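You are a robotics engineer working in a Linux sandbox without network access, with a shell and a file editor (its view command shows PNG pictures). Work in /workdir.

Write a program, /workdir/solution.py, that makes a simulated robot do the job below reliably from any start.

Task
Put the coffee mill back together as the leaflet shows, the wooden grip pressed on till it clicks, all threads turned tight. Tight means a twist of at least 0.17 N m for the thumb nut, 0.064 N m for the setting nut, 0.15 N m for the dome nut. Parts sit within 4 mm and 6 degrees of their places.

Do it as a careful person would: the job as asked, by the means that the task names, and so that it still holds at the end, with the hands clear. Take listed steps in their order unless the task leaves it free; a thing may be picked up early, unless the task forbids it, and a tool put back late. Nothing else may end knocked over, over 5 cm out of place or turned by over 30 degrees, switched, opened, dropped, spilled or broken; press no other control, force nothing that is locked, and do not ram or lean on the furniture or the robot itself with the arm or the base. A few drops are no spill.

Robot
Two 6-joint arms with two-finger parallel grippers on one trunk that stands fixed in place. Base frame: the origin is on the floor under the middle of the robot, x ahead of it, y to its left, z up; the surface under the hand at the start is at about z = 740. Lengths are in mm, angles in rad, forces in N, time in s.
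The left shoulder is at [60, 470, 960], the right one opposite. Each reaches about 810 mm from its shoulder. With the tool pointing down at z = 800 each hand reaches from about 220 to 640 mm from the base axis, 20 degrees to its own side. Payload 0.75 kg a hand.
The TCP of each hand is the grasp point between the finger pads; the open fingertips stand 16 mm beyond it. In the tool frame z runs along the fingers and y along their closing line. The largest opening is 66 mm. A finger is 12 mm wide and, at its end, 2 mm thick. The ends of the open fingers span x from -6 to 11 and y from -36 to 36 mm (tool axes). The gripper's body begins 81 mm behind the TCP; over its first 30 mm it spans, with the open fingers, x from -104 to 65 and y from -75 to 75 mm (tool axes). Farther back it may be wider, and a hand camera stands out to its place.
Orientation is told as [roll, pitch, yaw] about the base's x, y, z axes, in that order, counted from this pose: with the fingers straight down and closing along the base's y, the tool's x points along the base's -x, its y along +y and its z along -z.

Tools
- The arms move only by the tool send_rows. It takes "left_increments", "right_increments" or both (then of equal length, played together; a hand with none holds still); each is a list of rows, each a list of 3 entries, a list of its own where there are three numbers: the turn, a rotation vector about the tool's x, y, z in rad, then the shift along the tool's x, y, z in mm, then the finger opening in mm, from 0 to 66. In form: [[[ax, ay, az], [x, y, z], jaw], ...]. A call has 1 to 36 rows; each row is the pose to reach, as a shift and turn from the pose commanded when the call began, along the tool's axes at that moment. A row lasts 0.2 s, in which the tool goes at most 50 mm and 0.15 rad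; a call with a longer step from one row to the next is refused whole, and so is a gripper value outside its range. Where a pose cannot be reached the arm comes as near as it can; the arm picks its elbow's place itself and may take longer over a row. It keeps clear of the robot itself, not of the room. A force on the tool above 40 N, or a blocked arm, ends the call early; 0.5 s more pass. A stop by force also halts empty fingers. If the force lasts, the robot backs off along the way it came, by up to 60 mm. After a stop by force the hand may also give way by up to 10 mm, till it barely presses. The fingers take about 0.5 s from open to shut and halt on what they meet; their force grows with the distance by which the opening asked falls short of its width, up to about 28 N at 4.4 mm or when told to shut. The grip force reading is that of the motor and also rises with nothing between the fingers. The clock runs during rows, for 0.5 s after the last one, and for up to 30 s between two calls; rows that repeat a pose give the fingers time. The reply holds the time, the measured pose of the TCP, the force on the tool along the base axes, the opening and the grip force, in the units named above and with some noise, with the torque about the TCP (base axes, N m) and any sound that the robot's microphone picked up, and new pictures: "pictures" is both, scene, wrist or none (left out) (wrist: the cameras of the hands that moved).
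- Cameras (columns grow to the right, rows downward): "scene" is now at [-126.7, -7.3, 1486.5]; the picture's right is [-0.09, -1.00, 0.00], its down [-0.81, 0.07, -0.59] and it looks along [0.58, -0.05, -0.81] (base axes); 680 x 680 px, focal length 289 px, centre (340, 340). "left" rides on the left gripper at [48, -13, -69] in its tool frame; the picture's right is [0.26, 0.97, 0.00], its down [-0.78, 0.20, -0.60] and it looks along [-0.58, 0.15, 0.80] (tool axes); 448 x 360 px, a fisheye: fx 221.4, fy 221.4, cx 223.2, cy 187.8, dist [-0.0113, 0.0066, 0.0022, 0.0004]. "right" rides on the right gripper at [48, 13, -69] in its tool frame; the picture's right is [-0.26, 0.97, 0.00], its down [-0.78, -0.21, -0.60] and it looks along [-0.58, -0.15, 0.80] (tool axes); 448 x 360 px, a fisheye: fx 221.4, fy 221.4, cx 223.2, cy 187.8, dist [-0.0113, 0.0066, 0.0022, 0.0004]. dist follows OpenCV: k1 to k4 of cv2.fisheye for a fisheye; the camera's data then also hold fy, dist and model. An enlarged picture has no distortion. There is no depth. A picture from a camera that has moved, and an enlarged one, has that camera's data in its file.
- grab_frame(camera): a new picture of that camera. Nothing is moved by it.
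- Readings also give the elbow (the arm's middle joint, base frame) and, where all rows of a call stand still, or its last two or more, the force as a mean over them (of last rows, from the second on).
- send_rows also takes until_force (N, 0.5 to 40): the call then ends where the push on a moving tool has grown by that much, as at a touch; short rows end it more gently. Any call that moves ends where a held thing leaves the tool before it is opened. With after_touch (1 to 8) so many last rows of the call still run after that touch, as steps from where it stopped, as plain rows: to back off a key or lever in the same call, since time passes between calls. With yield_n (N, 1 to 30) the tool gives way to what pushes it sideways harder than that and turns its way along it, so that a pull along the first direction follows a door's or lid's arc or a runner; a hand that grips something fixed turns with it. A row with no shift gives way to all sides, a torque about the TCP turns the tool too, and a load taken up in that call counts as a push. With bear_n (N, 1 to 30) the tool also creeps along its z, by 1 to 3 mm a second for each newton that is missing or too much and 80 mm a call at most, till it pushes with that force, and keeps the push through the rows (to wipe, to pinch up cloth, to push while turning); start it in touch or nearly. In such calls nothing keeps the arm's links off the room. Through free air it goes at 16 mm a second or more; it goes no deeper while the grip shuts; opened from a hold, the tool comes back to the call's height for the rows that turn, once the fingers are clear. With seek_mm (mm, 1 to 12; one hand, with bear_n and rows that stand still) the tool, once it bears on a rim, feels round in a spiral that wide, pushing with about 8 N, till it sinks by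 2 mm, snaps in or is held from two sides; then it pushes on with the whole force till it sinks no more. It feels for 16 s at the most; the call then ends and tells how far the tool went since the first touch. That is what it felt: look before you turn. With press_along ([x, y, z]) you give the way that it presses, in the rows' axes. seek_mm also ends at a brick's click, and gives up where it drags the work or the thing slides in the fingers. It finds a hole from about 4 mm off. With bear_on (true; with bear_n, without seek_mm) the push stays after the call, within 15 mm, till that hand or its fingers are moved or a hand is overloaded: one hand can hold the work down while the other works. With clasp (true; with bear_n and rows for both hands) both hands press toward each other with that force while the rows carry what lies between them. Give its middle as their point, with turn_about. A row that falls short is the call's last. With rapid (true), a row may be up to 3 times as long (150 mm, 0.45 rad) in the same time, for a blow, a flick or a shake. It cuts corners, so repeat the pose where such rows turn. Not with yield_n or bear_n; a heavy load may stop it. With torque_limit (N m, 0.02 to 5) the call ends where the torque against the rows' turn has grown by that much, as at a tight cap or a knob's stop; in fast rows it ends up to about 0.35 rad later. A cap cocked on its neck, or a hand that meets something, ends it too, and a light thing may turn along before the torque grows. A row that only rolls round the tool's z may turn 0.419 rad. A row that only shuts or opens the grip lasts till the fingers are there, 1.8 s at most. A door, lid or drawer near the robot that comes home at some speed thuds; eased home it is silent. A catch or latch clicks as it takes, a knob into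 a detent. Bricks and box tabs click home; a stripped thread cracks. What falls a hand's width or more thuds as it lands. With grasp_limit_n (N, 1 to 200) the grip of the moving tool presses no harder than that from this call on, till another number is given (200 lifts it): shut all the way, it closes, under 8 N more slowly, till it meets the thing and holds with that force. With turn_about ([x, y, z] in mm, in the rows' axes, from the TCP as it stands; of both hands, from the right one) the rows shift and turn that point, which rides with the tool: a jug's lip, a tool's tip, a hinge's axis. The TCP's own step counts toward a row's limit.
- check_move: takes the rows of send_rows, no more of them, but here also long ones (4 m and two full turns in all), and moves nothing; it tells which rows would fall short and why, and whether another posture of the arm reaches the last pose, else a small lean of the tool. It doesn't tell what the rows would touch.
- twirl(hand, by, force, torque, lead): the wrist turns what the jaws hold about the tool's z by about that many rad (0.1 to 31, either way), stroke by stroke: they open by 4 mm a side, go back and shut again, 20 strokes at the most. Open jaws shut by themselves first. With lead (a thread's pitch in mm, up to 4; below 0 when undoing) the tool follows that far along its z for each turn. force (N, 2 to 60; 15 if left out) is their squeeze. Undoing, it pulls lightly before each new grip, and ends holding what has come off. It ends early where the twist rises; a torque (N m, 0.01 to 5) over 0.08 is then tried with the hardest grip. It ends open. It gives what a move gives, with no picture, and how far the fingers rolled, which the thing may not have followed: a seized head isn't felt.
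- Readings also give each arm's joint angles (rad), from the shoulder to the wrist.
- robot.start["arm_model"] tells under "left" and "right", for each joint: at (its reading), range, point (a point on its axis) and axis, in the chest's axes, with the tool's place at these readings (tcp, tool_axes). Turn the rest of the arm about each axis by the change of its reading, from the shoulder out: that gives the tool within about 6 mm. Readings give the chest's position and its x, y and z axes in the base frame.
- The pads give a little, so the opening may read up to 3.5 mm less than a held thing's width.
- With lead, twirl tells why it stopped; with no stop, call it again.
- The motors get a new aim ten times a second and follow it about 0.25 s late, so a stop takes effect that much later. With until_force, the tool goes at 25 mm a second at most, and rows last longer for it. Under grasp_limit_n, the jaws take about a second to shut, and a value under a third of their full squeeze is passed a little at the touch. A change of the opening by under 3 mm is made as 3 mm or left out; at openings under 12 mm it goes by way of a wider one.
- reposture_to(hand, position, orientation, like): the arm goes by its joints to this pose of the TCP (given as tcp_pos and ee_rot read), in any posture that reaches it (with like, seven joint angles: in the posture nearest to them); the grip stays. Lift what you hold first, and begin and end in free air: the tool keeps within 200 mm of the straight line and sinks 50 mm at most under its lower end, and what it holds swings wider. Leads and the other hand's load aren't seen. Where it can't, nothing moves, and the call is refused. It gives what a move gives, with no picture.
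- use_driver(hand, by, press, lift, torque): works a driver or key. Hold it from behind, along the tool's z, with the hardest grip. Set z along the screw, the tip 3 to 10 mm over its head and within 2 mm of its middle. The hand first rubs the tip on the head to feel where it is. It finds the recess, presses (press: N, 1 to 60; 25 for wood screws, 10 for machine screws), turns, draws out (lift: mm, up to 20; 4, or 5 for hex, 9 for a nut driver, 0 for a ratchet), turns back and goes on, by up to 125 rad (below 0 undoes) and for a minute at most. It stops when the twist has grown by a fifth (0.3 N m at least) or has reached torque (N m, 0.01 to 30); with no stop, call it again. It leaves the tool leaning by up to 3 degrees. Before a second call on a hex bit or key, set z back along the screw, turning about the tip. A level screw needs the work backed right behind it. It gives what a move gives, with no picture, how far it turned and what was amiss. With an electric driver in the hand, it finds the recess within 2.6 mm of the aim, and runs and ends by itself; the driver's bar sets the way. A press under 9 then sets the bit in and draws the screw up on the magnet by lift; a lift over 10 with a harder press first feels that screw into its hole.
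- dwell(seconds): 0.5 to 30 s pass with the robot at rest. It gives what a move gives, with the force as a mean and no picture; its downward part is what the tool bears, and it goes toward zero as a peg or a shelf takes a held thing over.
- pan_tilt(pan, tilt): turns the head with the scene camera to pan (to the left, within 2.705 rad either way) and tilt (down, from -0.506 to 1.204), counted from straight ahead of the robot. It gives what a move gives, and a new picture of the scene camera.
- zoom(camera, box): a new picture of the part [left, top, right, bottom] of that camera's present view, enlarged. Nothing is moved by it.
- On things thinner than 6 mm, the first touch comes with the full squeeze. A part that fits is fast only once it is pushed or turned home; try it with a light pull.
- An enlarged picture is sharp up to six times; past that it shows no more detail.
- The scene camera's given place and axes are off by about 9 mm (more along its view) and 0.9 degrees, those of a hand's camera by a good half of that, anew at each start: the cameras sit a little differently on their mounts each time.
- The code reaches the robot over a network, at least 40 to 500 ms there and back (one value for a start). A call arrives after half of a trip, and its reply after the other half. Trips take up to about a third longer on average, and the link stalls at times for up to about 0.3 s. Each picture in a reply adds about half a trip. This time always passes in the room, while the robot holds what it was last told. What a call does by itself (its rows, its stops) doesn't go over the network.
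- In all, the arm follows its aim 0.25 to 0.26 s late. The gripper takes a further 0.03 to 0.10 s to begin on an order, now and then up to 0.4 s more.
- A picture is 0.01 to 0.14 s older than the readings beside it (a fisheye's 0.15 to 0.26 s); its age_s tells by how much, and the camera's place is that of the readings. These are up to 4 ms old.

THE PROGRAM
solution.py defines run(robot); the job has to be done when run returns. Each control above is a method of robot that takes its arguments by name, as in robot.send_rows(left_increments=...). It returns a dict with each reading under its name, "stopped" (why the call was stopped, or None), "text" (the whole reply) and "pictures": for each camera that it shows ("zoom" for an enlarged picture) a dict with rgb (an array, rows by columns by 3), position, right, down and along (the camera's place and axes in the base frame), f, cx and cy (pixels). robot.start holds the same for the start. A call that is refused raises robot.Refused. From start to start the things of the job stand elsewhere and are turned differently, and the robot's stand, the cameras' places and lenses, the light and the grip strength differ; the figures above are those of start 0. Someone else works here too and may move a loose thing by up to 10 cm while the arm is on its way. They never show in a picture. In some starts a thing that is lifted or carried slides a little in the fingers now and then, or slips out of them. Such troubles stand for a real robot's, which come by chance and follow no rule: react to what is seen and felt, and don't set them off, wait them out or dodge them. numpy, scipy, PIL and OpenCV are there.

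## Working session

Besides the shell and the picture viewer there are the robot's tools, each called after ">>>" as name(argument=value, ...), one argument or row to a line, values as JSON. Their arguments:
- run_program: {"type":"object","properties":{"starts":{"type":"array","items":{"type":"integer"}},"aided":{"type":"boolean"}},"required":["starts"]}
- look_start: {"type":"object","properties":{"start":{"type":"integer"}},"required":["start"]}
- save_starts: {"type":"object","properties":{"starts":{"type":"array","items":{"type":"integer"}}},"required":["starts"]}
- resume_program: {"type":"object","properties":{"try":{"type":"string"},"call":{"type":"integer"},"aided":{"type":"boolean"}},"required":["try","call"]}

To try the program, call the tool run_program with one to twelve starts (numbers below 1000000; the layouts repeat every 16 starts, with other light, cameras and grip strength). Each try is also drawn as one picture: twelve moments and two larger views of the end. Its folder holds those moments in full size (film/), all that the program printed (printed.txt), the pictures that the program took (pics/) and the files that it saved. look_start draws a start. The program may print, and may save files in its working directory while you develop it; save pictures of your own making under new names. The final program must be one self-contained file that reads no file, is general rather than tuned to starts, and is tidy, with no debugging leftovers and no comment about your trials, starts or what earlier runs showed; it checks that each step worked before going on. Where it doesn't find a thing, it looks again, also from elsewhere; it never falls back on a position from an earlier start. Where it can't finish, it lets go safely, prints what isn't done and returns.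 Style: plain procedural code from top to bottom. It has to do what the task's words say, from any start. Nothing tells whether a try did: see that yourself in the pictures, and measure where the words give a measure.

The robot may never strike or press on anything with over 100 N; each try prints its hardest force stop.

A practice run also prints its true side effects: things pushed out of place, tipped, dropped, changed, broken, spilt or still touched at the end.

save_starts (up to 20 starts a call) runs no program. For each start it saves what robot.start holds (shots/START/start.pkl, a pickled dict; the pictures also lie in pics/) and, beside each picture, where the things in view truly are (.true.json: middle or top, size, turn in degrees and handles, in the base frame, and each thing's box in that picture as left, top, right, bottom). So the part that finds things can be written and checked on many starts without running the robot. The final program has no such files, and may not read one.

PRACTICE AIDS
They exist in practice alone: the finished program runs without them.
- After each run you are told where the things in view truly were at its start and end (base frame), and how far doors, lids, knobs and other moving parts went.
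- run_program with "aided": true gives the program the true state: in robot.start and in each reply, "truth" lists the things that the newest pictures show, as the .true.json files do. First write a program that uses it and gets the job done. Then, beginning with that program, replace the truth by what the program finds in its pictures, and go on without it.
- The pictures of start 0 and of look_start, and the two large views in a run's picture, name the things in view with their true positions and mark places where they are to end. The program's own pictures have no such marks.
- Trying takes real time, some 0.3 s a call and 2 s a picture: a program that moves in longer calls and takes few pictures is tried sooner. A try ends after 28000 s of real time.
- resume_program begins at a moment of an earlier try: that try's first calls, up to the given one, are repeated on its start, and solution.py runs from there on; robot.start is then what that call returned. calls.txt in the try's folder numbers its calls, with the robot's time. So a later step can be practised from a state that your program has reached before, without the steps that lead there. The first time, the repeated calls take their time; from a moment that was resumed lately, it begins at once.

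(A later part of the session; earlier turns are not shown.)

>>> run_program(
  starts=[22,24,30,33,34,35,36,37],
  aided=true,
)

```text
start 22: the program ran to its end; ended at 1067 s after 667 calls; force stops 0; side effects: none; picture: runs/050_start22/film.png
truly, at the start (base frame, mm): mill case middle [658.0, -57.0, 812.0], turned -92.0 degrees; grounds tray middle [462.0, 29.0, 757.0], turned -84.0 degrees; top board middle [692.0, 156.0, 754.0], turned -88.0 degrees; burr ring middle [538.0, -196.0, 752.0], turned -70.0 degrees; burr spindle middle [521.0, -269.0, 797.0], turned -58.0 degrees; red hopper middle [641.0, -196.0, 756.0], turned -77.0 degrees; iron bridge middle [427.0, -162.0, 753.0], turned -56.0 degrees; white spacer middle [459.0, 127.0, 746.0], turned -79.0 degrees; mill crank middle [382.0, -192.0, 761.0], turned -56.0 degrees; brass collar middle [564.0, -404.0, 744.0], turned -124.0 degrees; thumb nut middle [396.0, 98.0, 746.0], turned -122.0 degrees; thumb nut middle [550.0, 247.0, 746.0], turned -84.0 degrees; setting nut middle [591.0, 182.0, 745.0], turned -74.0 degrees; dome nut middle [518.0, -325.0, 749.0], turned -59.0 degrees; wooden grip middle [653.0, -345.0, 759.0], turned -81.0 degrees; bridge rest middle [405.0, -177.0, 745.0], turned -56.0 degrees
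truly, at the end (base frame, mm): mill case middle [261.0, 6.0, 812.0], turned 7.0 degrees; grounds tray middle [262.0, -7.0, 767.0], turned 7.0 degrees; top board middle [260.0, 5.0, 829.0], turned -174.0 degrees; burr ring middle [259.0, 4.0, 825.0], turned -52.0 degrees; burr spindle middle [260.0, 6.0, 867.0], turned -7.0 degrees; red hopper middle [258.0, 3.0, 849.0], turned 39.0 degrees; iron bridge middle [260.0, 5.0, 868.0], turned -173.0 degrees; white spacer middle [459.0, 127.0, 746.0], turned -79.0 degrees; mill crank middle [382.0, -192.0, 761.0], turned -56.0 degrees; brass collar middle [564.0, -404.0, 744.0], turned -124.0 degrees; thumb nut middle [396.0, 98.0, 746.0], turned -122.0 degrees; thumb nut middle [311.0, 12.0, 877.0], turned -53.0 degrees; setting nut middle [591.0, 182.0, 745.0], turned -74.0 degrees; dome nut middle [518.0, -325.0, 749.0], turned -59.0 degrees; wooden grip middle [653.0, -345.0, 759.0], turned -81.0 degrees; blue xylophone bar middle [445.0, 440.0, 745.0], turned -92.0 degrees
Setback: stopped in row 8 (left hand): the held thing left the tool; the commanded pose is now the measured one.
Setback: the fingers did not close on the board as they should.
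Setback: stopped in row 9 (left hand): the held thing left the tool; the commanded pose is now the measured one.
Setback: the thumb does not sit in its place.
Setback: the thumb could not be gripped.
Setback: the thumb could not be gripped.
Not done: first thumb nut, running it down, second thumb nut, running it down, tightening the second thumb nut, tightening the first thumb nut, spacer, setting nut, running it down, tightening the setting nut, crank, collar, dome nut, running it down, tightening the dome nut, wooden grip, pressing the grip on, clearing the hands.
calls 667 cpu 38 MB 282

start 24: the program ran to its end; ended at 2323 s after 1581 calls; force stops 0; side effects: none; picture: runs/050_start24/film.png
truly, at the start (base frame, mm): mill case middle [578.0, -54.0, 812.0], turned -97.0 degrees; grounds tray middle [472.0, 68.0, 757.0], turned -96.0 degrees; top board middle [646.0, 149.0, 754.0], turned -73.0 degrees; burr ring middle [573.0, -178.0, 752.0], turned -86.0 degrees; burr spindle middle [595.0, -263.0, 797.0], turned -79.0 degrees; red hopper middle [675.0, -202.0, 756.0], turned -89.0 degrees; iron bridge middle [497.0, -220.0, 753.0], turned -112.0 degrees; white spacer middle [472.0, 163.0, 746.0], turned -63.0 degrees; mill crank middle [448.0, -199.0, 761.0], turned -112.0 degrees; brass collar middle [589.0, -382.0, 744.0], turned -82.0 degrees; thumb nut middle [394.0, 150.0, 746.0], turned -121.0 degrees; thumb nut middle [433.0, 222.0, 746.0], turned -109.0 degrees; setting nut middle [610.0, 268.0, 745.0], turned -80.0 degrees; dome nut middle [419.0, -307.0, 749.0], turned -114.0 degrees; wooden grip middle [517.0, -325.0, 759.0], turned -93.0 degrees; bridge rest middle [472.0, -210.0, 745.0], turned -112.0 degrees
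truly, at the end (base frame, mm): mill case middle [276.0, 2.0, 812.0], turned 0.0 degrees; grounds tray middle [275.0, -11.0, 767.0], turned 0.0 degrees; top board middle [275.0, 3.0, 829.0], turned -180.0 degrees; burr ring middle [274.0, 2.0, 825.0], turned 172.0 degrees; burr spindle middle [274.0, 2.0, 867.0], turned -90.0 degrees; red hopper middle [275.0, 2.0, 849.0], turned -43.0 degrees; iron bridge middle [275.0, 2.0, 868.0], turned -180.0 degrees; white spacer middle [275.0, 2.0, 877.0], turned -90.0 degrees; mill crank middle [294.0, -31.0, 904.0], turned -59.0 degrees; brass collar middle [274.0, 3.0, 912.0], turned -128.0 degrees; thumb nut middle [326.0, 2.0, 877.0], turned -126.0 degrees; thumb nut middle [226.0, 1.0, 877.0], turned 178.0 degrees; setting nut middle [274.0, 2.0, 889.0], turned -157.0 degrees; dome nut middle [274.0, 2.0, 925.0], turned -166.0 degrees; wooden grip middle [315.0, -66.0, 919.0], turned -58.0 degrees; blue xylophone bar middle [445.0, 440.0, 745.0], turned -92.0 degrees
The mill is together.
calls 1581 cpu 47 MB 299

start 30: the program ran to its end; ended at 719 s after 422 calls; force stops 0; side effects: none; picture: runs/050_start30/film.png
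truly, at the start (base frame, mm): mill case middle [651.0, -39.0, 812.0], turned -86.0 degrees; grounds tray middle [498.0, 39.0, 757.0], turned -84.0 degrees; top board middle [696.0, 151.0, 754.0], turned -122.0 degrees; burr ring middle [572.0, -187.0, 752.0], turned -92.0 degrees; burr spindle middle [527.0, -268.0, 797.0], turned -115.0 degrees; red hopper middle [665.0, -230.0, 756.0], turned -104.0 degrees; iron bridge middle [500.0, -144.0, 753.0], turned -93.0 degrees; white spacer middle [388.0, 99.0, 746.0], turned -64.0 degrees; mill crank middle [446.0, -141.0, 761.0], turned -93.0 degrees; brass collar middle [465.0, -352.0, 744.0], turned -92.0 degrees; thumb nut middle [537.0, 115.0, 746.0], turned -123.0 degrees; thumb nut middle [461.0, 175.0, 746.0], turned -103.0 degrees; setting nut middle [531.0, 251.0, 745.0], turned -112.0 degrees; dome nut middle [578.0, -332.0, 749.0], turned -126.0 degrees; wooden grip middle [704.0, -348.0, 759.0], turned -76.0 degrees; bridge rest middle [473.0, -143.0, 745.0], turned -93.0 degrees
truly, at the end (base frame, mm): mill case middle [267.0, 4.0, 812.0], turned -1.0 degrees; grounds tray middle [267.0, -8.0, 767.0], turned -1.0 degrees; top board middle [268.0, 4.0, 829.0], turned 178.0 degrees; burr ring middle [267.0, 3.0, 825.0], turned -113.0 degrees; burr spindle middle [267.0, 3.0, 867.0], turned -84.0 degrees; red hopper middle [268.0, 3.0, 849.0], turned -64.0 degrees; iron bridge middle [484.0, -108.0, 752.0], turned -106.0 degrees; white spacer middle [406.0, 136.0, 746.0], turned -94.0 degrees; mill crank middle [428.0, -137.0, 758.0], turned -68.0 degrees; brass collar middle [465.0, -352.0, 744.0], turned -92.0 degrees; thumb nut middle [537.0, 115.0, 746.0], turned -123.0 degrees; thumb nut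 middle [461.0, 175.0, 746.0], turned -103.0 degrees; setting nut middle [531.0, 251.0, 745.0], turned -112.0 degrees; dome nut middle [578.0, -332.0, 749.0], turned -126.0 degrees; wooden grip middle [704.0, -348.0, 759.0], turned -76.0 degrees; blue xylophone bar middle [445.0, 440.0, 745.0], turned -92.0 degrees
Setback: stopped in row 9 (right hand): the held thing left the tool; the commanded pose is now the measured one.
Setback: no hand can get at the bridge.
Setback: no hand can get at the bridge.
Setback: no hand can get at the bridge.
Not done: bridge, first thumb nut, running it down, second thumb nut, running it down, tightening the second thumb nut, tightening the first thumb nut, spacer, setting nut, running it down, tightening the setting nut, crank, collar, dome nut, running it down, tightening the dome nut, wooden grip, pressing the grip on, clearing the hands.
calls 422 cpu 21 MB 282

start 33: the program ran to its end; ended at 2301 s after 1707 calls; force stops 0; side effects: none; picture: runs/050_start33/film.png
truly, at the start (base frame, mm): mill case middle [631.0, -57.0, 812.0], turned -97.0 degrees; grounds tray middle [433.0, 22.0, 757.0], turned -96.0 degrees; top board middle [702.0, 142.0, 754.0], turned -65.0 degrees; burr ring middle [531.0, -198.0, 752.0], turned -88.0 degrees; burr spindle middle [490.0, -138.0, 797.0], turned -92.0 degrees; red hopper middle [648.0, -217.0, 756.0], turned -101.0 degrees; iron bridge middle [417.0, -140.0, 753.0], turned -99.0 degrees; white spacer middle [492.0, 95.0, 746.0], turned -60.0 degrees; mill crank middle [364.0, -131.0, 761.0], turned -99.0 degrees; brass collar middle [462.0, -251.0, 744.0], turned -98.0 degrees; thumb nut middle [400.0, 142.0, 746.0], turned -90.0 degrees; thumb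 nut middle [506.0, 246.0, 746.0], turned -57.0 degrees; setting nut middle [610.0, 271.0, 745.0], turned -105.0 degrees; dome nut middle [552.0, -293.0, 749.0], turned -67.0 degrees; wooden grip middle [643.0, -317.0, 759.0], turned -92.0 degrees; bridge rest middle [391.0, -136.0, 745.0], turned -99.0 degrees
truly, at the end (base frame, mm): mill case middle [244.0, 10.0, 812.0], turned 7.0 degrees; grounds tray middle [245.0, -4.0, 767.0], turned 7.0 degrees; top board middle [243.0, 9.0, 829.0], turned 7.0 degrees; burr ring middle [243.0, 9.0, 825.0], turned -82.0 degrees; burr spindle middle [243.0, 9.0, 867.0], turned -175.0 degrees; red hopper middle [244.0, 10.0, 849.0], turned -60.0 degrees; iron bridge middle [244.0, 9.0, 868.0], turned -174.0 degrees; white spacer middle [244.0, 9.0, 877.0], turned -111.0 degrees; mill crank middle [263.0, -25.0, 904.0], turned -61.0 degrees; brass collar middle [243.0, 9.0, 912.0], turned -64.0 degrees; thumb nut middle [294.0, 16.0, 877.0], turned -82.0 degrees; thumb nut middle [194.0, 3.0, 877.0], turned -157.0 degrees; setting nut middle [243.0, 9.0, 889.0], turned 86.0 degrees; dome nut middle [243.0, 9.0, 925.0], turned -83.0 degrees; wooden grip middle [283.0, -60.0, 919.0], turned -91.0 degrees; blue xylophone bar middle [445.0, 440.0, 745.0], turned -92.0 degrees
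Setback: stopped in row 4 (right hand): the held thing left the tool; the commanded pose is now the measured one.
Setback: the dome has tipped in the fingers.
The mill is together.
calls 1707 cpu 52 MB 284

start 34: the program ran to its end; ended at 1912 s after 1565 calls; force stops 0; side effects: none; picture: runs/050_start34/film.png
truly, at the start (base frame, mm): mill case middle [613.0, -55.0, 812.0], turned -96.0 degrees; grounds tray middle [397.0, 10.0, 757.0], turned -90.0 degrees; top board middle [652.0, 161.0, 754.0], turned -74.0 degrees; burr ring middle [575.0, -182.0, 752.0], turned -120.0 degrees; burr spindle middle [554.0, -264.0, 797.0], turned -82.0 degrees; red hopper middle [676.0, -207.0, 756.0], turned -84.0 degrees; iron bridge middle [498.0, -115.0, 753.0], turned -96.0 degrees; white spacer middle [551.0, 168.0, 746.0], turned -92.0 degrees; mill crank middle [444.0, -109.0, 761.0], turned -96.0 degrees; brass collar middle [466.0, -366.0, 744.0], turned -89.0 degrees; thumb nut middle [426.0, 77.0, 746.0], turned -59.0 degrees; thumb nut middle [331.0, 108.0, 746.0], turned -122.0 degrees; setting nut middle [552.0, 273.0, 745.0], turned -106.0 degrees; dome nut middle [445.0, -201.0, 749.0], turned -108.0 degrees; wooden grip middle [578.0, -353.0, 759.0], turned -110.0 degrees; bridge rest middle [471.0, -112.0, 745.0], turned -96.0 degrees
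truly, at the end (base frame, mm): mill case middle [265.0, 6.0, 812.0], turned 5.0 degrees; grounds tray middle [266.0, -7.0, 767.0], turned 5.0 degrees; top board middle [264.0, 6.0, 829.0], turned -175.0 degrees; burr ring middle [264.0, 5.0, 825.0], turned -118.0 degrees; burr spindle middle [265.0, 4.0, 867.0], turned -35.0 degrees; red hopper middle [264.0, 5.0, 849.0], turned 14.0 degrees; iron bridge middle [265.0, 5.0, 868.0], turned -175.0 degrees; white spacer middle [551.0, 168.0, 746.0], turned -92.0 degrees; mill crank middle [444.0, -109.0, 761.0], turned -96.0 degrees; brass collar middle [466.0, -366.0, 744.0], turned -89.0 degrees; thumb nut middle [215.0, 2.0, 877.0], turned 95.0 degrees; thumb nut middle [315.0, 11.0, 878.0], turned 170.0 degrees; setting nut middle [552.0, 273.0, 745.0], turned -106.0 degrees; dome nut middle [445.0, -201.0, 749.0], turned -108.0 degrees; wooden grip middle [578.0, -353.0, 759.0], turned -110.0 degrees; blue xylophone bar middle [445.0, 440.0, 745.0], turned -92.0 degrees
Setback: the ring does not go onto the board.
Setback: stopped in row 7 (left hand): the held thing left the tool; the commanded pose is now the measured one.
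Setback: the thumb 2 does not sit in its place.
Setback: the thumb 2 is nowhere to be seen.
Setback: the thumb 2 is nowhere to be seen.
Setback: the thumb 2 is nowhere to be seen.
Not done: second thumb nut, running it down, tightening the second thumb nut, tightening the first thumb nut, spacer, setting nut, running it down, tightening the setting nut, crank, collar, dome nut, running it down, tightening the dome nut, wooden grip, pressing the grip on, clearing the hands.
calls 1565 cpu 42 MB 286

start 35: the program ran to its end; ended at 2724 s after 1683 calls; force stops 0; side effects: none; picture: runs/050_start35/film.png
truly, at the start (base frame, mm): mill case middle [645.0, -58.0, 812.0], turned -100.0 degrees; grounds tray middle [484.0, 92.0, 757.0], turned -81.0 degrees; top board middle [660.0, 106.0, 754.0], turned -85.0 degrees; burr ring middle [574.0, -189.0, 752.0], turned -89.0 degrees; burr spindle middle [578.0, -248.0, 797.0], turned -74.0 degrees; red hopper middle [672.0, -227.0, 756.0], turned -94.0 degrees; iron bridge middle [492.0, -149.0, 753.0], turned -62.0 degrees; white spacer middle [524.0, 161.0, 746.0], turned -100.0 degrees; mill crank middle [444.0, -173.0, 761.0], turned -62.0 degrees; brass collar middle [414.0, -328.0, 744.0], turned -66.0 degrees; thumb nut middle [588.0, 244.0, 746.0], turned -98.0 degrees; thumb nut middle [429.0, 261.0, 746.0], turned -58.0 degrees; setting nut middle [526.0, 248.0, 745.0], turned -71.0 degrees; dome nut middle [568.0, -348.0, 749.0], turned -77.0 degrees; wooden grip middle [577.0, -299.0, 759.0], turned -69.0 degrees; bridge rest middle [468.0, -161.0, 745.0], turned -62.0 degrees
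truly, at the end (base frame, mm): mill case middle [268.0, 16.0, 812.0], turned 6.0 degrees; grounds tray middle [269.0, 3.0, 767.0], turned 6.0 degrees; top board middle [267.0, 16.0, 829.0], turned -174.0 degrees; burr ring middle [267.0, 16.0, 825.0], turned -26.0 degrees; burr spindle middle [267.0, 16.0, 867.0], turned -151.0 degrees; red hopper middle [266.0, 16.0, 849.0], turned -33.0 degrees; iron bridge middle [267.0, 16.0, 868.0], turned -175.0 degrees; white spacer middle [267.0, 15.0, 877.0], turned -77.0 degrees; mill crank middle [287.0, -18.0, 904.0], turned -59.0 degrees; brass collar middle [266.0, 16.0, 911.0], turned -89.0 degrees; thumb nut middle [218.0, 11.0, 877.0], turned -170.0 degrees; thumb nut middle [318.0, 21.0, 877.0], turned -76.0 degrees; setting nut middle [267.0, 16.0, 889.0], turned 105.0 degrees; dome nut middle [267.0, 15.0, 925.0], turned 178.0 degrees; wooden grip middle [308.0, -53.0, 919.0], turned -41.0 degrees; blue xylophone bar middle [445.0, 440.0, 745.0], turned -92.0 degrees
The mill is together.
calls 1683 cpu 49 MB 283

start 36: the program ran to its end; ended at 2165 s after 1417 calls; force stops 0; side effects: none; picture: runs/050_start36/film.png
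truly, at the start (base frame, mm): mill case middle [645.0, -56.0, 812.0], turned -79.0 degrees; grounds tray middle [451.0, 58.0, 757.0], turned -60.0 degrees; top board middle [705.0, 136.0, 754.0], turned -94.0 degrees; burr ring middle [482.0, -67.0, 752.0], turned -74.0 degrees; burr spindle middle [568.0, -271.0, 797.0], turned -84.0 degrees; red hopper middle [657.0, -211.0, 756.0], turned -65.0 degrees; iron bridge middle [448.0, -215.0, 753.0], turned -123.0 degrees; white spacer middle [502.0, 156.0, 746.0], turned -85.0 degrees; mill crank middle [402.0, -185.0, 761.0], turned -123.0 degrees; brass collar middle [465.0, -308.0, 744.0], turned -78.0 degrees; thumb nut middle [545.0, 232.0, 746.0], turned -67.0 degrees; thumb nut middle [446.0, 259.0, 746.0], turned -91.0 degrees; setting nut middle [595.0, 153.0, 745.0], turned -96.0 degrees; dome nut middle [627.0, -378.0, 749.0], turned -73.0 degrees; wooden grip middle [695.0, -347.0, 759.0], turned -81.0 degrees; bridge rest middle [425.0, -201.0, 745.0], turned -123.0 degrees
truly, at the end (base frame, mm): mill case middle [274.0, 5.0, 812.0], turned 1.0 degrees; grounds tray middle [274.0, -7.0, 767.0], turned 1.0 degrees; top board middle [274.0, 4.0, 829.0], turned -179.0 degrees; burr ring middle [274.0, 5.0, 825.0], turned -102.0 degrees; burr spindle middle [275.0, 5.0, 867.0], turned 158.0 degrees; red hopper middle [273.0, 5.0, 849.0], turned -17.0 degrees; iron bridge middle [274.0, 6.0, 868.0], turned -179.0 degrees; white spacer middle [275.0, 5.0, 877.0], turned -118.0 degrees; mill crank middle [295.0, -28.0, 904.0], turned -60.0 degrees; brass collar middle [275.0, 6.0, 911.0], turned -109.0 degrees; thumb nut middle [224.0, 4.0, 877.0], turned -146.0 degrees; thumb nut middle [324.0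, 6.0, 877.0], turned -143.0 degrees; setting nut middle [275.0, 5.0, 889.0], turned 95.0 degrees; dome nut middle [275.0, 5.0, 925.0], turned -47.0 degrees; wooden grip middle [315.0, -64.0, 919.0], turned -22.0 degrees; blue xylophone bar middle [445.0, 440.0, 745.0], turned -92.0 degrees
The mill is together.
calls 1417 cpu 41 MB 284

start 37: the program ran to its end; ended at 804 s after 441 calls; force stops 0; side effects: none; picture: runs/050_start37/film.png
truly, at the start (base frame, mm): mill case middle [639.0, -63.0, 812.0], turned -84.0 degrees; grounds tray middle [435.0, 67.0, 757.0], turned -114.0 degrees; top board middle [674.0, 113.0, 754.0], turned -96.0 degrees; burr ring middle [577.0, -184.0, 752.0], turned -90.0 degrees; burr spindle middle [479.0, -235.0, 797.0], turned -106.0 degrees; red hopper middle [667.0, -211.0, 756.0], turned -86.0 degrees; iron bridge middle [491.0, -119.0, 753.0], turned -108.0 degrees; white spacer middle [574.0, 78.0, 746.0], turned -97.0 degrees; mill crank middle [439.0, -102.0, 761.0], turned -108.0 degrees; brass collar middle [472.0, -351.0, 744.0], turned -109.0 degrees; thumb nut middle [517.0, 202.0, 746.0], turned -91.0 degrees; thumb nut middle [566.0, 139.0, 746.0], turned -68.0 degrees; setting nut middle [586.0, 274.0, 745.0], turned -104.0 degrees; dome nut middle [548.0, -251.0, 749.0], turned -102.0 degrees; wooden grip middle [589.0, -340.0, 759.0], turned -101.0 degrees; bridge rest middle [465.0, -111.0, 745.0], turned -108.0 degrees
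truly, at the end (base frame, mm): mill case middle [264.0, 5.0, 812.0], turned 0.0 degrees; grounds tray middle [263.0, -7.0, 767.0], turned 0.0 degrees; top board middle [263.0, 5.0, 829.0], turned 180.0 degrees; burr ring middle [262.0, 5.0, 825.0], turned -89.0 degrees; burr spindle middle [263.0, 5.0, 867.0], turned -76.0 degrees; red hopper middle [262.0, 4.0, 849.0], turned -41.0 degrees; iron bridge middle [458.0, -80.0, 759.0], turned -166.0 degrees; white spacer middle [574.0, 78.0, 746.0], turned -97.0 degrees; mill crank middle [447.0, -98.0, 761.0], turned -103.0 degrees; brass collar middle [472.0, -351.0, 744.0], turned -109.0 degrees; thumb nut middle [517.0, 202.0, 746.0], turned -91.0 degrees; thumb nut middle [566.0, 139.0, 746.0], turned -68.0 degrees; setting nut middle [586.0, 274.0, 745.0], turned -104.0 degrees; dome nut middle [548.0, -251.0, 749.0], turned -102.0 degrees; wooden grip middle [589.0, -340.0, 759.0], turned -101.0 degrees; blue xylophone bar middle [445.0, 440.0, 745.0], turned -92.0 degrees
Setback: stopped in row 9 (left hand): the held thing left the tool; the commanded pose is now the measured one.
Setback: stopped in row 8 (right hand): the held thing left the tool; the commanded pose is now the measured one.
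Setback: no hand can get at the bridge.
Setback: no hand can get at the bridge.
Setback: no hand can get at the bridge.
Not done: bridge, first thumb nut, running it down, second thumb nut, running it down, tightening the second thumb nut, tightening the first thumb nut, spacer, setting nut, running it down, tightening the setting nut, crank, collar, dome nut, running it down, tightening the dome nut, wooden grip, pressing the grip on, clearing the hands.
calls 441 cpu 19 MB 282
```

```bash
cd /workdir; cp -r src backup/src_e; grep -n "step 9" runs/050_start22/log.txt | head; awk '/step 9 /{f=1} f' runs/050_start22/log.txt | cut -c1-210 | head -90
```

```text
199:[481 745s] ======== step 9 first thumb nut cpu 16
211:[506 782s] ======== step 9 first thumb nut cpu 17
260:[583 880s] ======== step 9 first thumb nut cpu 20
296:[625 975s] ======== step 9 first thumb nut cpu 30
[481 745s] ======== step 9 first thumb nut cpu 16
[484 756s] locate left True 0.95/201 moved [ 1.1 -0.7  1.4] thumb [553.8 246.5 741.4] y6 ERR[ 3.8 -0.5  1.9] dy-0.2 t0.0/0
[491 764s] glide True -1.2 at0 [-2.5  0.7  0.2] end [-2.5  0.7  0.2  1.3]
[493 767s] take left thumb [556.8 246.2 759.6] az-9/t0 miss [-1.   0.2  0.3 -0.1 -0.1  0.2] w 22.6
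[494 769s] NEWS send_rows ['stopped in row 9 (left hand): the held thing left the tool; the commanded pose is now the measured one']
[495 770s] MISHAP stopped in row 9 (left hand): the held thing left the tool; the commanded pose is now the measured one
[503 782s] mill [-0.7 -1.4  0.8  0.   0.1 -0. ] cas 0.82/44 boa 0.97/375 tra 0.00/0 rin 0.81/117 spi 0.86/51 hop 0.94/329 bri 0.94/276
[503 782s]    . case [263.9   5.1 740.9] y97 ERR[ 2.9 -0.9  1. ] dy-0.2 t0.0/0
[503 782s]    . spindle [263.8   4.8 810.9] y52 ERR[ 3.3 -1.2  0.4] dy0.0 t0.5/0
[503 782s]    . bridge [263.    4.2 865.9] y-83 ERR[ 3.  -0.8  0.8] dy0.1 t0.2/0
[506 782s] search thumb 0.78 thumb [576.9 267.7 740. ] y2 ERR[-1.1 -1.3  0.5] dy-6.4 t0.0/180
[506 782s] search thumb 0.82 thumb [576.4 268.  740.5] y11 ERR[-1.5 -1.3  0.9] dy3.2 t2.5/180
[506 782s] ======== step 9 first thumb nut cpu 17
[508 789s] locate left True 0.84/194 moved [ 5.2  1.5 -2.5] thumb [582.1 269.2 737.5] y7 ERR[ 4.1  0.2 -2. ] dy-0.5 t0.0/180
[515 798s] glide True -1.2 at0 [-2.4  1.1 -0.2] end [-2.4  1.1 -0.2  3.1]
[518 801s] take left thumb [585.  269.4 756.5] az-7/t0 miss [-0.9  0.6 -0.4 -0.  -0.2 -0.2] w 22.2
[519 803s] vantage [18. -9.  0.] [333.1   0.8 932.9] az-38/t0
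[521 809s] load 0.87/206 [-1.2 -0.3 -0.3  0.1  0.7  9.5] thumb [333.9   1.3 916.8] y-33 ERR[ 4.  -0.7 -2.8] dy0.5 t0.4/180
[522 809s] mill [ 0.7  0.6  0.   0.1  0.3 -0.1] cas 0.64/23 boa 0.95/112 tra 0.00/0 rin 0.93/64 spi 0.70/18 hop 0.96/146 bri 0.96/181
[522 809s]    . case [264.6   5.8 740.9] y97 ERR[ 3.9 -0.4  1. ] dy-0.2 t0.3/0
[522 809s]    . spindle [264.4   6.  810.9] y51 ERR[ 4.5 -0.5  0.4] dy0.0 t0.5/0
[522 809s]    . bridge [264.3   4.5 865.8] y-83 ERR[ 4.3 -0.5  0.7] dy-0.1 t0.3/0
[541 830s] glide False 4 
     x [ 0.3 -0.2 -0.5 -0.1 -0.1  0.1  0.4  0.7  0.8  0.8  0.9  1.   1.   1.1] 
     y [ 0.6  0.6  0.8  0.4  0.1  0.4 -0.3 -0.9 -1.4 -1.5 -1.5 -1.7 -1.6 -1.7] 
     z [ 6.7  4.9  3.1  2.   1.  -0.7 -1.1 -2.4 -3.4 -3.4 -3.5 -3.4 -3.4 -3.4] 
     F [ 1.4  1.7  0.8  0.   0.1  0.4  1.5  1.1  5.4  7.5  8.8  9.4  9.6 10.2]
[543 834s] vantage [18. -9.  0.] [333.7   2.4 932.4] az-29/t1
[545 836s] load 0.85/206 [ 0.4  0.2 -0.3  0.   0.1  0.2] thumb [332.4   4.  915.8] y-24 ERR[ 3.4 -0.1 -2.7] dy0.4 t0.3/179
[546 836s] mill [-0.1  0.3  0.1 -0.1  0.  -0. ] cas 0.69/24 boa 0.93/114 tra 0.00/0 rin 0.92/69 spi 0.44/11 hop 0.96/139 bri 0.96/136
[546 836s]    . case [264.5   6.  741. ] y97 ERR[ 3.8 -0.   1. ] dy-0.2 t0.3/0
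[546 836s]    . spindle [264.5   6.1 811. ] y51 ERR[ 4.6 -0.2  0.5] dy-0.0 t0.4/0
[546 836s]    . bridge [264.1   4.8 865.9] y-83 ERR[ 4.1 -0.2  0.8] dy-0.0 t0.3/0
[560 852s] glide True 4 at0 [-0.7  0.5 -0. ] end [-0.6  0.3 -4.2  1.3]
[562 854s] glide True 5.5 at0 [-0.6  0.3 -4.2] end [ 0.3 -0.5 -5.6  1. ]
[562 854s] let_go [316.1  10.9 897. ] az-28/t1 w 22.2
[566 860s] mill [ 0.7  0.4  0.1  0.2 -0.6  0.1] cas 0.62/16 boa 0.88/110 tra 0.00/0 rin 0.91/77 spi 0.86/44 hop 0.96/184 bri 0.94/117 thu 0.81/89
[566 860s]    . case [265.2   6.5 741.1] y97 ERR[3.8 0.2 1.1] dy-0.2 t0.4/0
[566 860s]    . spindle [263.8   6.3 811.1] y52 ERR[ 3.7 -0.3  0.6] dy-0.0 t0.6/0
[566 860s]    . thumb [314.7  12.1 868.2] y-23 ERR[ 3.7  0.1 -2.4] dy0.5 t0.3/180
[568 862s] mill [-0.8  0.8  0.2  0.   0.1 -0. ] cas 0.42/14 boa 0.82/103 tra 0.00/0 rin 0.93/78 spi 0.80/35 hop 0.96/159 bri 0.91/75 thu 0.86/71
[568 862s]    . case [264.4   7.2 741.3] y97 ERR[3.2 0.9 1.3] dy-0.2 t0.3/0
[568 862s]    . spindle [263.8   6.9 811.3] y52 ERR[3.4 0.3 0.8] dy0.0 t0.6/0
[568 862s]    . thumb [314.3  12.8 868.3] y-23 ERR[ 3.3  0.8 -2.2] dy-0.2 t0.3/180
[570 864s] mill [ 0.7 -1.1 -0.2 -0.3 -0.   0. ] cas 0.60/15 boa 0.93/118 tra 0.00/0 rin 0.92/58 spi 0.73/44 hop 0.96/199 bri 0.84/113 thu 0.85/75
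[570 864s]    . case [265.1   6.1 741. ] y97 ERR[3.9 0.2 1.1] dy-0.1 t0.2/0
[570 864s]    . spindle [263.4   6.  811.1] y52 ERR[ 3.6 -0.4  0.6] dy-0.0 t0.3/0
[570 864s]    . thumb [314.9  12.3 868.1] y-22 ERR[ 3.9  0.3 -2.5] dy0.7 t0.2/180
[572 866s] mill [-0.4  0.2  0.1  0.   0.  -0.2] cas 0.61/13 boa 0.92/104 tra 0.00/0 rin 0.94/88 spi 0.86/37 hop 0.96/180 bri 0.91/134 thu 0.78/86
[572 866s]    . case [264.8   6.3 741.2] y97 ERR[3.6 0.3 1.2] dy-0.3 t0.2/0
[572 866s]    . spindle [264.3   6.5 811.2] y51 ERR[3.9 0.1 0.7] dy-0.0 t0.6/0
[572 866s]    . thumb [314.5  12.4 868.3] y-23 ERR[ 3.5  0.4 -2.3] dy0.1 t0.1/180
[572 866s] MISHAP the thumb does not sit in its place
[580 880s] mill [-0.3 -1.6 -0.7 -0.2  0.   0.2] cas 0.67/43 boa 0.97/375 tra 0.00/0 rin 0.76/117 spi 0.87/50 hop 0.93/329 bri 0.81/278
[580 880s]    . case [264.5   4.7 740.4] y97 ERR[ 3.3 -1.   0.5] dy-0.1 t0.2/0
[580 880s]    . spindle [264.2   4.9 810.4] y51 ERR[ 3.7 -1.2 -0.1] dy-0.0 t0.5/0
[580 880s]    . bridge [263.5   4.2 865.5] y-83 ERR[ 3.5 -0.8  0.4] dy0.0 t0.4/0
[583 880s] search thumb 0.54 thumb [403.2  17.8 740. ] y3 ERR[  7.2 -80.2   0.5] dy4.7 t0.0/0
[583 880s] search thumb 0.56 thumb [405.5  16.8 740.5] y12 ERR[ 10.2 -81.1   1. ] dy14.0 t6.3/0
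[583 880s] search thumb 0.58 thumb [402.6  17.8 740. ] y1 ERR[  6.6 -80.2   0.5] dy3.2 t0.0/0
[583 880s] search thumb 0.66 thumb [404.8  19.  741.2] y12 ERR[  9.6 -80.3   1.5] dy13.7 t14.3/0
[583 880s] ======== step 9 first thumb nut cpu 20
[585 889s] locate right False 0.01/165 moved [-0.3 -0.4 -0.2] thumb [404.5  18.7 741. ] y12 ERR[  9.2 -80.7   1.3] dy13.6 t14.3/0
[586 889s] search thumb 0.00 None
[590 897s] search thumb 0.54 thumb [404.4  12.6 740. ] y-0 ERR[  8.4 -85.4   0.5] dy1.9 t0.0/0
[590 897s] search thumb 0.61 thumb [404.8  19.1 741.2] y10 ERR[  9.6 -80.3   1.5] dy11.9 t14.3/0
[590 897s] search thumb 0.58 thumb [402.7  17.9 740. ] y1 ERR[  6.7 -80.1   0.5] dy3.0 t0.0/0
[590 897s] search thumb 0.58 thumb [404.8  11.6 741.1] y5 ERR[  9.4 -85.1   1.4] dy6.9 t13.3/0
[592 906s] locate left False 0.06/203 moved [-11.7   2.5   1.4] thumb [391.   20.4 741.4] y-0 ERR[ -5.  -77.6   1.9] dy1.9 t0.0/0
[593 906s] search thumb 0.00 None
[597 915s] search thumb 0.58 thumb [405.6  17.9 740. ] y-1 ERR[  9.6 -80.1   0.5] dy1.3 t0.0/0
[597 915s] search thumb 0.61 thumb [405.2  15.4 741.3] y11 ERR[ 10.5 -83.3   1.6] dy13.0 t13.4/0
[597 915s] search thumb 0.54 thumb [402.4  17.8 740. ] y2 ERR[  6.4 -80.2   0.5] dy4.1 t0.0/0
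[597 915s] search thumb 0.59 thumb [404.6  16.9 741.3] y6 ERR[ 10.  -81.    1.6] dy7.8 t12.7/0
[599 925s] locate left False 0.05/204 moved [-11.1   1.6   1.2] thumb [394.5  19.4 741.2] y-3 ERR[ -1.5 -78.6   1.6] dy-1.2 t0.0/0
[600 925s] search thumb 0.00 None
[604 933s] search thumb 0.56 thumb [404.3  12.6 740. ] y-0 ERR[  8.3 -85.4   0.5] dy1.7 t0.0/0
[604 933s] search thumb 0.57 thumb [404.8  19.2 741.2] y9 ERR[  9.6 -80.2   1.5] dy11.4 t14.3/0
[604 933s] search thumb 0.54 thumb [402.6  17.9 740. ] y1 ERR[  6.6 -80.1   0.5] dy3.1 t0.0/0
[604 933s] search thumb 0.54 thumb [405.4  16.7 740.6] y11 ERR[ 10.  -80.9   1. ] dy12.7 t6.3/0
[606 943s] locate left False 0.09/206 moved [ 5.6  6.2 -1.6] thumb [410.   18.8 738.4] y-2 ERR[ 14.  -79.2  -1.2] dy0.1 t0.0/0
[607 943s] search thumb 0.00 None
[611 951s] search thumb 0.63 thumb [405.4  18.2 740. ] y1 ERR[  9.4 -79.8   0.5] dy3.5 t0.0/0
[611 951s] search thumb 0.63 thumb [405.5  12.4 740.4] y12 ERR[  9.4 -85.    0.9] dy13.7 t5.8/0
[611 951s] search thumb 0.52 thumb [402.8  17.8 740. ] y2 ERR[  6.8 -80.2   0.5] dy3.6 t0.0/0
[611 951s] search thumb 0.52 thumb [405.5  16.9 740.6] y11 ERR[ 10.2 -81.1   1. ] dy13.0 t6.3/0
[613 959s] locate left False 0.06/194 moved [ 11.8 -10.    0.8] thumb [417.2   8.2 740.8] y0 ERR[ 21.2 -89.8   1.3] dy2.1 t0.0/0
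[614 959s] search thumb 0.00 None
[618 966s] search thumb 0.58 thumb [402.4  17.8 740. ] y2 ERR[  6.4 -80.2   0.5] dy4.1 t0.0/0
[618 966s] search thumb 0.59 thumb [404.6  16.8 741.3] y6 ERR[ 10.  -81.1   1.6] dy7.9 t12.7/0
```

```bash
cd /workdir && cat dev/slips.py; cd dev; python3 slips.py '050*' | cut -c1-220; cd ..; for s in 30 37; do awk '/step 8 /{f=1} f' runs/050_start$s/log.txt | grep -v "   \. " | cut -c1-200 | head -14; done
```

```text
"""slips.py RUNGLOB: slip-outs"""
from lib import *
import re
np.set_printoptions(precision=0,suppress=True)
for run in sorted(glob.glob('/workdir/runs/'+sys.argv[1])):
    C=pickle.load(open(run+'/calls.pkl','rb')); D={n:r for n,c,r in C}; L=open(run+'/log.txt').read()
    takes=[(int(m[1]),m[2],m[3]) for m in re.finditer(r'\[(\d+) \d+s\] take (\w+) (\w+)',L)]
    for m in re.finditer(r'\[(\d+) \d+s\] MISHAP (?:stopped in row (\d+).*left the tool|the .* left the fingers)',L):
        n=int(m[1]); i=max(i for i,t in enumerate(takes) if t[0]<=n); k,h,name=takes[i]
        after=next((t for j,c,r in C if j>n and r.get('truth') for t in sorted(r['truth'],key=lambda t:t['centre'][2]) if NAMES.get(t['name'])==name),None)
        print(run[-11:],f'take#{i}/{len(takes)}',name,'calls',n-k,'row',m[2],f"dt{D[n]['t']-D[k]['t']:.1f}",'from',np.array(D[k][h+'_tcp_pos']),'by',np.subtract(D[n][h+'_tcp_pos'],D[k][h+'_tcp_pos']),'->',after and (after['centre'],after['tilt']))
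050_start22 take#1/11 board calls 2 row 8 dt3.5 from [688. 199. 771.] by [-0.  2. 41.] -> ([692.0, 162.0, 754.0], 0)
050_start22 take#9/11 thumb calls 2 row 9 dt3.5 from [553. 249. 760.] by [ 2. -1. 45.] -> ([396.0, 98.0, 746.0], 0)
050_start30 take#7/8 bridge calls 3 row 9 dt6.9 from [ 499. -140.  764.] by [-65.  53.  93.] -> ([484.0, -108.0, 752.0], 172)
050_start33 take#1/19 case calls 7 row 4 dt18.3 from [578. -55. 828.] by [-313.    1.   18.] -> ([258.0, 1.0, 812.0], 0)
050_start34 take#11/13 thumb calls 3 row 7 dt5.7 from [425.  67. 760.] by [  3.  -3. 163.] -> ([388.0, 54.0, 746.0], 180)
050_start37 take#2/9 board calls 2 row 9 dt4.2 from [672. 152. 771.] by [-0.  1. 38.] -> ([672.0, 118.0, 754.0], 0)
050_start37 take#8/9 bridge calls 3 row 8 dt7.0 from [ 491. -120.  762.] by [-76.  58. 117.] -> ([458.0, -80.0, 759.0], 16)
[375 649s] ======== step 8 bridge cpu 18
[377 656s] locate right True 0.97/238 moved [-0.8 -0.4  0.2] bridge [ 496.8 -143.2  749.9] y-3 ERR[-3.2  0.8 -0.1] dy0.3 t0.0/0
[384 666s] glide True -1.2 at0 [-2.3 -1.7  0.2] end [-2.3 -1.7  0.2  2.3]
[387 669s] take right bridge [ 497.4 -140.8  761.8] az87/t0 miss [-0.4 -0.4  1.2  0.4 -0.2  0. ] w 17.4
[388 672s] vantage [ 18. -27.   0.] [283.9 -23.9 965.2] az-1/t0
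[389 675s] NEWS send_rows ['stopped in row 9 (right hand): the held thing left the tool; the commanded pose is now the measured one']
[390 676s] MISHAP stopped in row 9 (right hand): the held thing left the tool; the commanded pose is now the measured one
[398 689s] mill [-1.2 -0.4  0.2 -0.   0.5  0.2] cas 0.83/64 boa 0.97/324 tra 0.00/0 rin 0.94/110 spi 0.86/95 hop 0.93/334
[401 689s] search bridge 0.89 bridge [ 489.1 -107.9  740. ] y-9 ERR[ 5.1  0.1 -9.1] dy7.2 t0.0/172
[401 689s] ======== step 8 bridge cpu 19
[401 689s] put_aside bridge
[401 689s] MISHAP no hand can get at the bridge
[408 700s] mill [ 0.3  0.1 -0.3  0.1 -0.1 -0. ] cas 0.86/64 boa 0.98/325 tra 0.00/0 rin 0.95/107 spi 0.91/96 hop 0.94/331
[408 700s] ======== step 8 bridge cpu 20
[393 727s] ======== step 8 bridge cpu 16
[395 735s] locate right True 0.98/244 moved [0.9 0.  0.8] bridge [ 492.5 -118.4  750.4] y-17 ERR[1.5 0.6 0.3] dy0.9 t0.0/0
[402 745s] glide True -1.2 at0 [-1.8 -1.1  0.7] end [-1.8 -1.1  0.7  2.1]
[406 750s] take right bridge [ 493.  -116.7  760.9] az73/t-0 miss [ 0.3  0.   2.4 -0.1  0.3  0.1] w 17.6
[407 753s] vantage [ 36. -27.  18.] [300.7 -23.2 983. ] az0/t0
[408 756s] NEWS send_rows ['stopped in row 8 (right hand): the held thing left the tool; the commanded pose is now the measured one']
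[409 757s] MISHAP stopped in row 8 (right hand): the held thing left the tool; the commanded pose is now the measured one
[417 771s] mill [-3.5 -0.8  0.8 -0.1  0.8  0.1] cas 0.86/76 boa 0.97/377 tra 0.00/0 rin 0.94/134 spi 0.89/109 hop 0.96/379
[420 771s] search bridge 0.58 bridge [464.7 -79.1 750. ] y-70 ERR[ 6.7  0.9 -6.1] dy5.9 t0.0/16
[420 771s] search bridge 0.91 bridge [459.2 -79.1 753.7] y-77 ERR[ 2.   0.8 -2.5] dy-0.6 t15.3/16
[420 771s] ======== step 8 bridge cpu 18
[420 771s] put_aside bridge
[420 771s] MISHAP no hand can get at the bridge
[427 784s] mill [-0.   0.1 -0.1  0.1  0.  -0. ] cas 0.88/76 boa 0.96/377 tra 0.00/0 rin 0.94/135 spi 0.91/109 hop 0.95/379
```

```bash
cd /workdir && grep -n "MISHAP\|=====" runs/050_start34/log.txt | cut -c1-120; awk '/step 5 /{f=1} f' runs/050_start34/log.txt | grep -v "   \. " | cut -c1-200 | head -40
```

```text
1:[0 0s] ======== step 0 finding the parts cpu 1
50:[55 94s] ======== step 1 case cpu 8
86:[147 236s] ======== step 2 top board cpu 13
106:[221 332s] ======== step 3 tray cpu 14
119:[255 396s] ======== step 4 shutting the tray cpu 15
126:[274 430s] ======== step 5 burr ring cpu 15
476:[946 1140s] MISHAP the ring does not go onto the board
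487:[968 1175s] ======== step 5 burr ring cpu 22
502:[1011 1231s] ======== step 6 spindle cpu 23
517:[1056 1287s] ======== step 7 hopper cpu 24
533:[1093 1341s] ======== step 8 bridge cpu 25
551:[1157 1413s] ======== step 9 first thumb nut cpu 25
601:[1255 1526s] ======== step 10 running it down cpu 27
660:[1369 1688s] ======== step 11 second thumb nut cpu 29
666:[1385 1715s] MISHAP stopped in row 7 (left hand): the held thing left the tool; the commanded pose is now the measur
675:[1396 1727s] ======== step 11 second thumb nut cpu 32
737:[1516 1872s] MISHAP the thumb 2 does not sit in its place
751:[1533 1885s] MISHAP the thumb 2 is nowhere to be seen
765:[1549 1896s] MISHAP the thumb 2 is nowhere to be seen
779:[1565 1907s] MISHAP the thumb 2 is nowhere to be seen
[274 430s] ======== step 5 burr ring cpu 15
[276 435s] locate right True 0.96/345 moved [ 1.6 -2.  -1.5] ring [ 576.1 -180.8  738.4] y0 ERR[ 1.1  1.2 -1.2] dy0.0 t0.0/0
[285 446s] glide True -1.2 at0 [-2.  -2.1 -1.2] end [-2.  -2.1 -1.2  1.7]
[289 449s] take right ring [ 575.3 -180.9  770.2] az45/t11 miss [ 1.9  0.6  2.9 -0.1  0.9  0. ] w 49.7
[290 452s] vantage [ 18. -27.  18.] [285.  -23.1 915.9] az20/t12
[292 457s] load 0.95/388 [-2.3  0.1 -3.5  0.1  1.2  0.1] ring [286.2 -22.4 883.6] y-25 ERR[ 1.4  1.7 -0. ] dy0.0 t1.3/1
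[293 457s] mill [-0.3  1.9  1.5  0.4 -0.4 -1.9] cas 0.26/49 boa 0.79/158 tra 0.00/0
[306 472s] glide True 4 at0 [0.  0.5 1. ] end [-0.5 -0.7 -4.   1.5]
[316 481s] glide False 15.0 
     x [-0.5 -0.3 -0.1  0.2  0.5  0.1  0.4  0.7  0.5  0.6  0.7] 
     y [-0.7 -0.4 -1.  -0.1  0.5 -0.4  0.2  0.7  0.6  0.8  1.1] 
     z [ -4.   -5.1  -7.5  -8.3 -10.6 -13.1 -14.5 -14.6 -14.7 -14.8 -14.8] 
     F [ 1.5  0.6 -0.1  0.9  0.7  1.1  2.7  3.8  6.2  9.8 13.1]
[324 489s] glide False 15.0 
     x [-1.4 -0.3 -0.4 -0.   0.4  0.5] 
     y [ 0.7  0.1 -0.3  0.3  0.7  0.9] 
     z [-11.8 -13.  -14.3 -14.6 -14.5 -14.7] 
     F [ 0.2  2.1  1.9  3.   4.9 11.7]
[333 498s] glide False 15.0 
     x [-0.6 -0.6 -0.6 -0.5 -0.   0.4  0.6] 
     y [-0.8 -0.7 -0.5 -0.2  0.4  1.6  1.8] 
     z [-10.6 -13.3 -14.6 -14.7 -14.8 -14.7 -14.8] 
     F [ 1.4  0.8  3.6  5.3  7.5  9.5 12.3]
[340 506s] glide False 15.0 
     x [-1.4 -1.3 -1.1 -1.  -0.5] 
     y [-1.  -0.9 -0.4  0.2  1. ] 
     z [-14.5 -14.6 -14.7 -14.8 -14.6] 
     F [0.1 2.4 3.8 7.2 6.6]
[349 515s] glide False 15.0 
     x [-1.9 -0.5 -0.1 -0.1 -0.1  0.6  1. ] 
     y [ 0.1 -0.3 -0.3 -0.3  0.1  1.1  1.7] 
     z [-10.7 -12.7 -14.5 -14.6 -14.4 -14.6 -14.7] 
     F [ 1.1  1.2  1.9  3.   5.3  5.9 10.5]
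[358 524s] glide False 15.0 
     x [-1.1 -0.3 -0.4 -0.4 -0.2 -0.1 -0. ] 
     y [ 0.9  0.2 -0.6 -0.6 -0.   0.   0.1] 
     z [-10.3 -12.2 -14.5 -14.7 -14.7 -14.7 -14.9] 
     F [ 0.   0.3  2.7  5.5  7.9 10.2 12.2]
[366 533s] glide False 15.0 
     x [-0.8 -1.2 -1.2 -0.6 -0.5  0.2] 
```

```bash
cd /workdir/dev; python3 slips.py '04[5-9]*' | cut -c1-200; cd ..; awk '/step 11 /{f=1} f' runs/050_start34/log.txt | grep -v "   \. \|^     [xyF]" | cut -c1-170 | head -24; ls runs/050_start30/film runs/050_start30/pics | tail -22 | tr '\n' ' '
```

```text
/045_start5 take#0/1 tray calls 2 row 13 dt6.2 from [412.  77. 770.] by [13. -4. 44.] -> None
/045_start5 take#0/1 tray calls 3 row None dt11.2 from [412.  77. 770.] by [-64. 312. 253.] -> None
/045_start7 take#10/11 thumb calls 381 row 3 dt603.5 from [563. 260. 758.] by [-270. -244.  127.] -> None
/046_start1 take#10/11 thumb calls 177 row 3 dt257.2 from [504. 251. 760.] by [-304. -230.  131.] -> ([205.0, 2.0, 877.0], 0)
/046_start5 take#9/14 thumb calls 2 row 5 dt4.4 from [564. 141. 762.] by [ -5.   3. 120.] -> ([565.0, 139.0, 746.0], 0)
048_start22 take#0/5 case calls 6 row None dt22.8 from [ 646. -102.  833.] by [-341.   93.   12.] -> ([308.0, 33.0, 812.0], 0)
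048_start24 take#12/13 crank calls 3 row 8 dt6.1 from [ 447. -187.  764.] by [  1.   2. 182.] -> ([491.0, -203.0, 754.0], 4)
048_start27 take#1/18 case calls 4 row 6 dt9.1 from [568. -65. 841.] by [-43.  25.  70.] -> ([567.0, -41.0, 812.0], 0)
048_start27 take#2/18 case calls 5 row 10 dt11.0 from [516. -34. 839.] by [-94.  13.  60.] -> ([466.0, -21.0, 812.0], 0)
048_start30 take#3/16 tray calls 2 row 6 dt3.6 from [465.  34. 770.] by [ 0. -1. 35.] -> ([496.0, 37.0, 757.0], 0)
/049_start3 take#0/15 case calls 5 row 19 dt15.7 from [587. -51. 824.] by [-247.   23.   74.] -> ([375.0, -45.0, 812.0], 0)
[1369 1688s] ======== step 11 second thumb nut cpu 29
[1372 1698s] locate left True 0.94/193 moved [-2.1 -1.7  1.1] thumb 2 [423.2  78.8 741.1] y1 ERR[-2.8  1.8  1.5] dy-0.4 t0.0/0
[1379 1706s] glide True -1.2 at0 [-1.3  1.  -0.7] end [-1.3  1.  -0.7  2.6]
[1382 1709s] take left thumb 2 [424.9  76.7 756.6] az-44/t0 miss [-0.7 -0.3  3.   0.1 -0.   0.1] w 23.0
[1383 1712s] vantage [  9. -18.   0.] [226.1 -17.6 932.4] az-39/t0
[1384 1714s] NEWS send_rows ['heard: thud', 'stopped in row 7 (left hand): the held thing left the tool; the commanded pose is now the measured one']
[1385 1715s] MISHAP stopped in row 7 (left hand): the held thing left the tool; the commanded pose is now the measured one
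[1393 1727s] mill [-1.1  3.6 -0.8  0.5  0.2 -1.1] cas 0.82/28 boa 0.97/323 tra 0.00/0 rin 0.86/96 spi 0.80/46 hop 0.95/288 bri 0.95/201 thu 0.90/73
[1396 1727s] search thumb 2 0.67 thumb 2 [385.  57. 740.] y-3 ERR[-3.   3.   0.5] dy7.1 t0.0/180
[1396 1727s] search thumb 2 0.70 thumb 2 [383.5  57.6 741.2] y10 ERR[-3.4  3.2  1.5] dy-9.8 t10.6/180
[1396 1727s] search thumb 2 0.65 thumb 2 [385.  57. 740.] y-3 ERR[-3.   3.   0.5] dy6.9 t0.0/180
[1396 1727s] search thumb 2 0.70 thumb 2 [383.5  57.6 741.2] y10 ERR[-3.4  3.2  1.5] dy-10.0 t10.6/180
[1396 1727s] ======== step 11 second thumb nut cpu 32
[1399 1741s] locate left True 0.82/190 moved [ 1.5 -0.1 -2.4] thumb 2 [386.6  56.9 737.6] y-9 ERR[-1.4  2.9 -1.9] dy0.7 t0.0/180
[1406 1749s] glide True -1.2 at0 [-2.1  2.1  0.8] end [-2.1  2.1  0.8  4.5]
[1410 1753s] take left thumb 2 [384.9  58.8 757.2] az156/t-0 miss [-0.2 -1.  -1.   0.3  0.1  0.1] w 24.0
[1411 1755s] vantage [  9. -18.   0.] [225.5 -14.2 932.2] az-40/t-0
[1414 1767s] load 0.86/209 [-0.4 -1.5  0.4 -0.   0.9  6.5] thumb 2 [223.7 -13.  912.8] y149 ERR[-0.2  1.9 -0.8] dy0.6 t1.0/179
[1415 1767s] mill [ 0.6 -1.6  1.9 -0.2 -0.1  0.2] cas 0.70/25 boa 0.73/222 tra 0.00/0 rin 0.88/79 spi 0.00/0 hop 0.97/172 bri 0.96/157 thu 0.00/0
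[1433 1785s] glide False 4 
     z [ 6.1  4.8  2.9  2.7  0.7 -0.1 -1.3 -2.3 -2.9 -3.5 -3.5 -3.5 -3.6 -3.6] 
[1435 1789s] vantage [  9. -18.   0.] [226.5 -13.6 934.5] az-33/t1
[1437 1791s] load 0.84/198 [-0.6 -1.1 -0.6  0.1  0.2  0.3] thumb 2 [222.6 -14.1 918. ] y155 ERR[-0.4  1.9 -0.6] dy-0.2 t0.1/180
[1438 1791s] mill [ 0.3 -1.1 -0.  -0.2 -0.   0. ] cas 0.70/25 boa 0.79/238 tra 0.00/0 rin 0.86/78 spi 0.00/0 hop 0.96/168 bri 0.92/113 thu 0.00/0
402_zoom.json 402_zoom.png 403_zoom.json 403_zoom.png 421_zoom.json 421_zoom.png 424_zoom.json 424_zoom.png 445_zoom.json 445_zoom.png 446_zoom.json 446_zoom.png 448_zoom.json 448_zoom.png 449_zoom.json 449_zoom.png 456_zoom.json 456_zoom.png 463_zoom.json 463_zoom.png 470_zoom.json 470_zoom.png 
```

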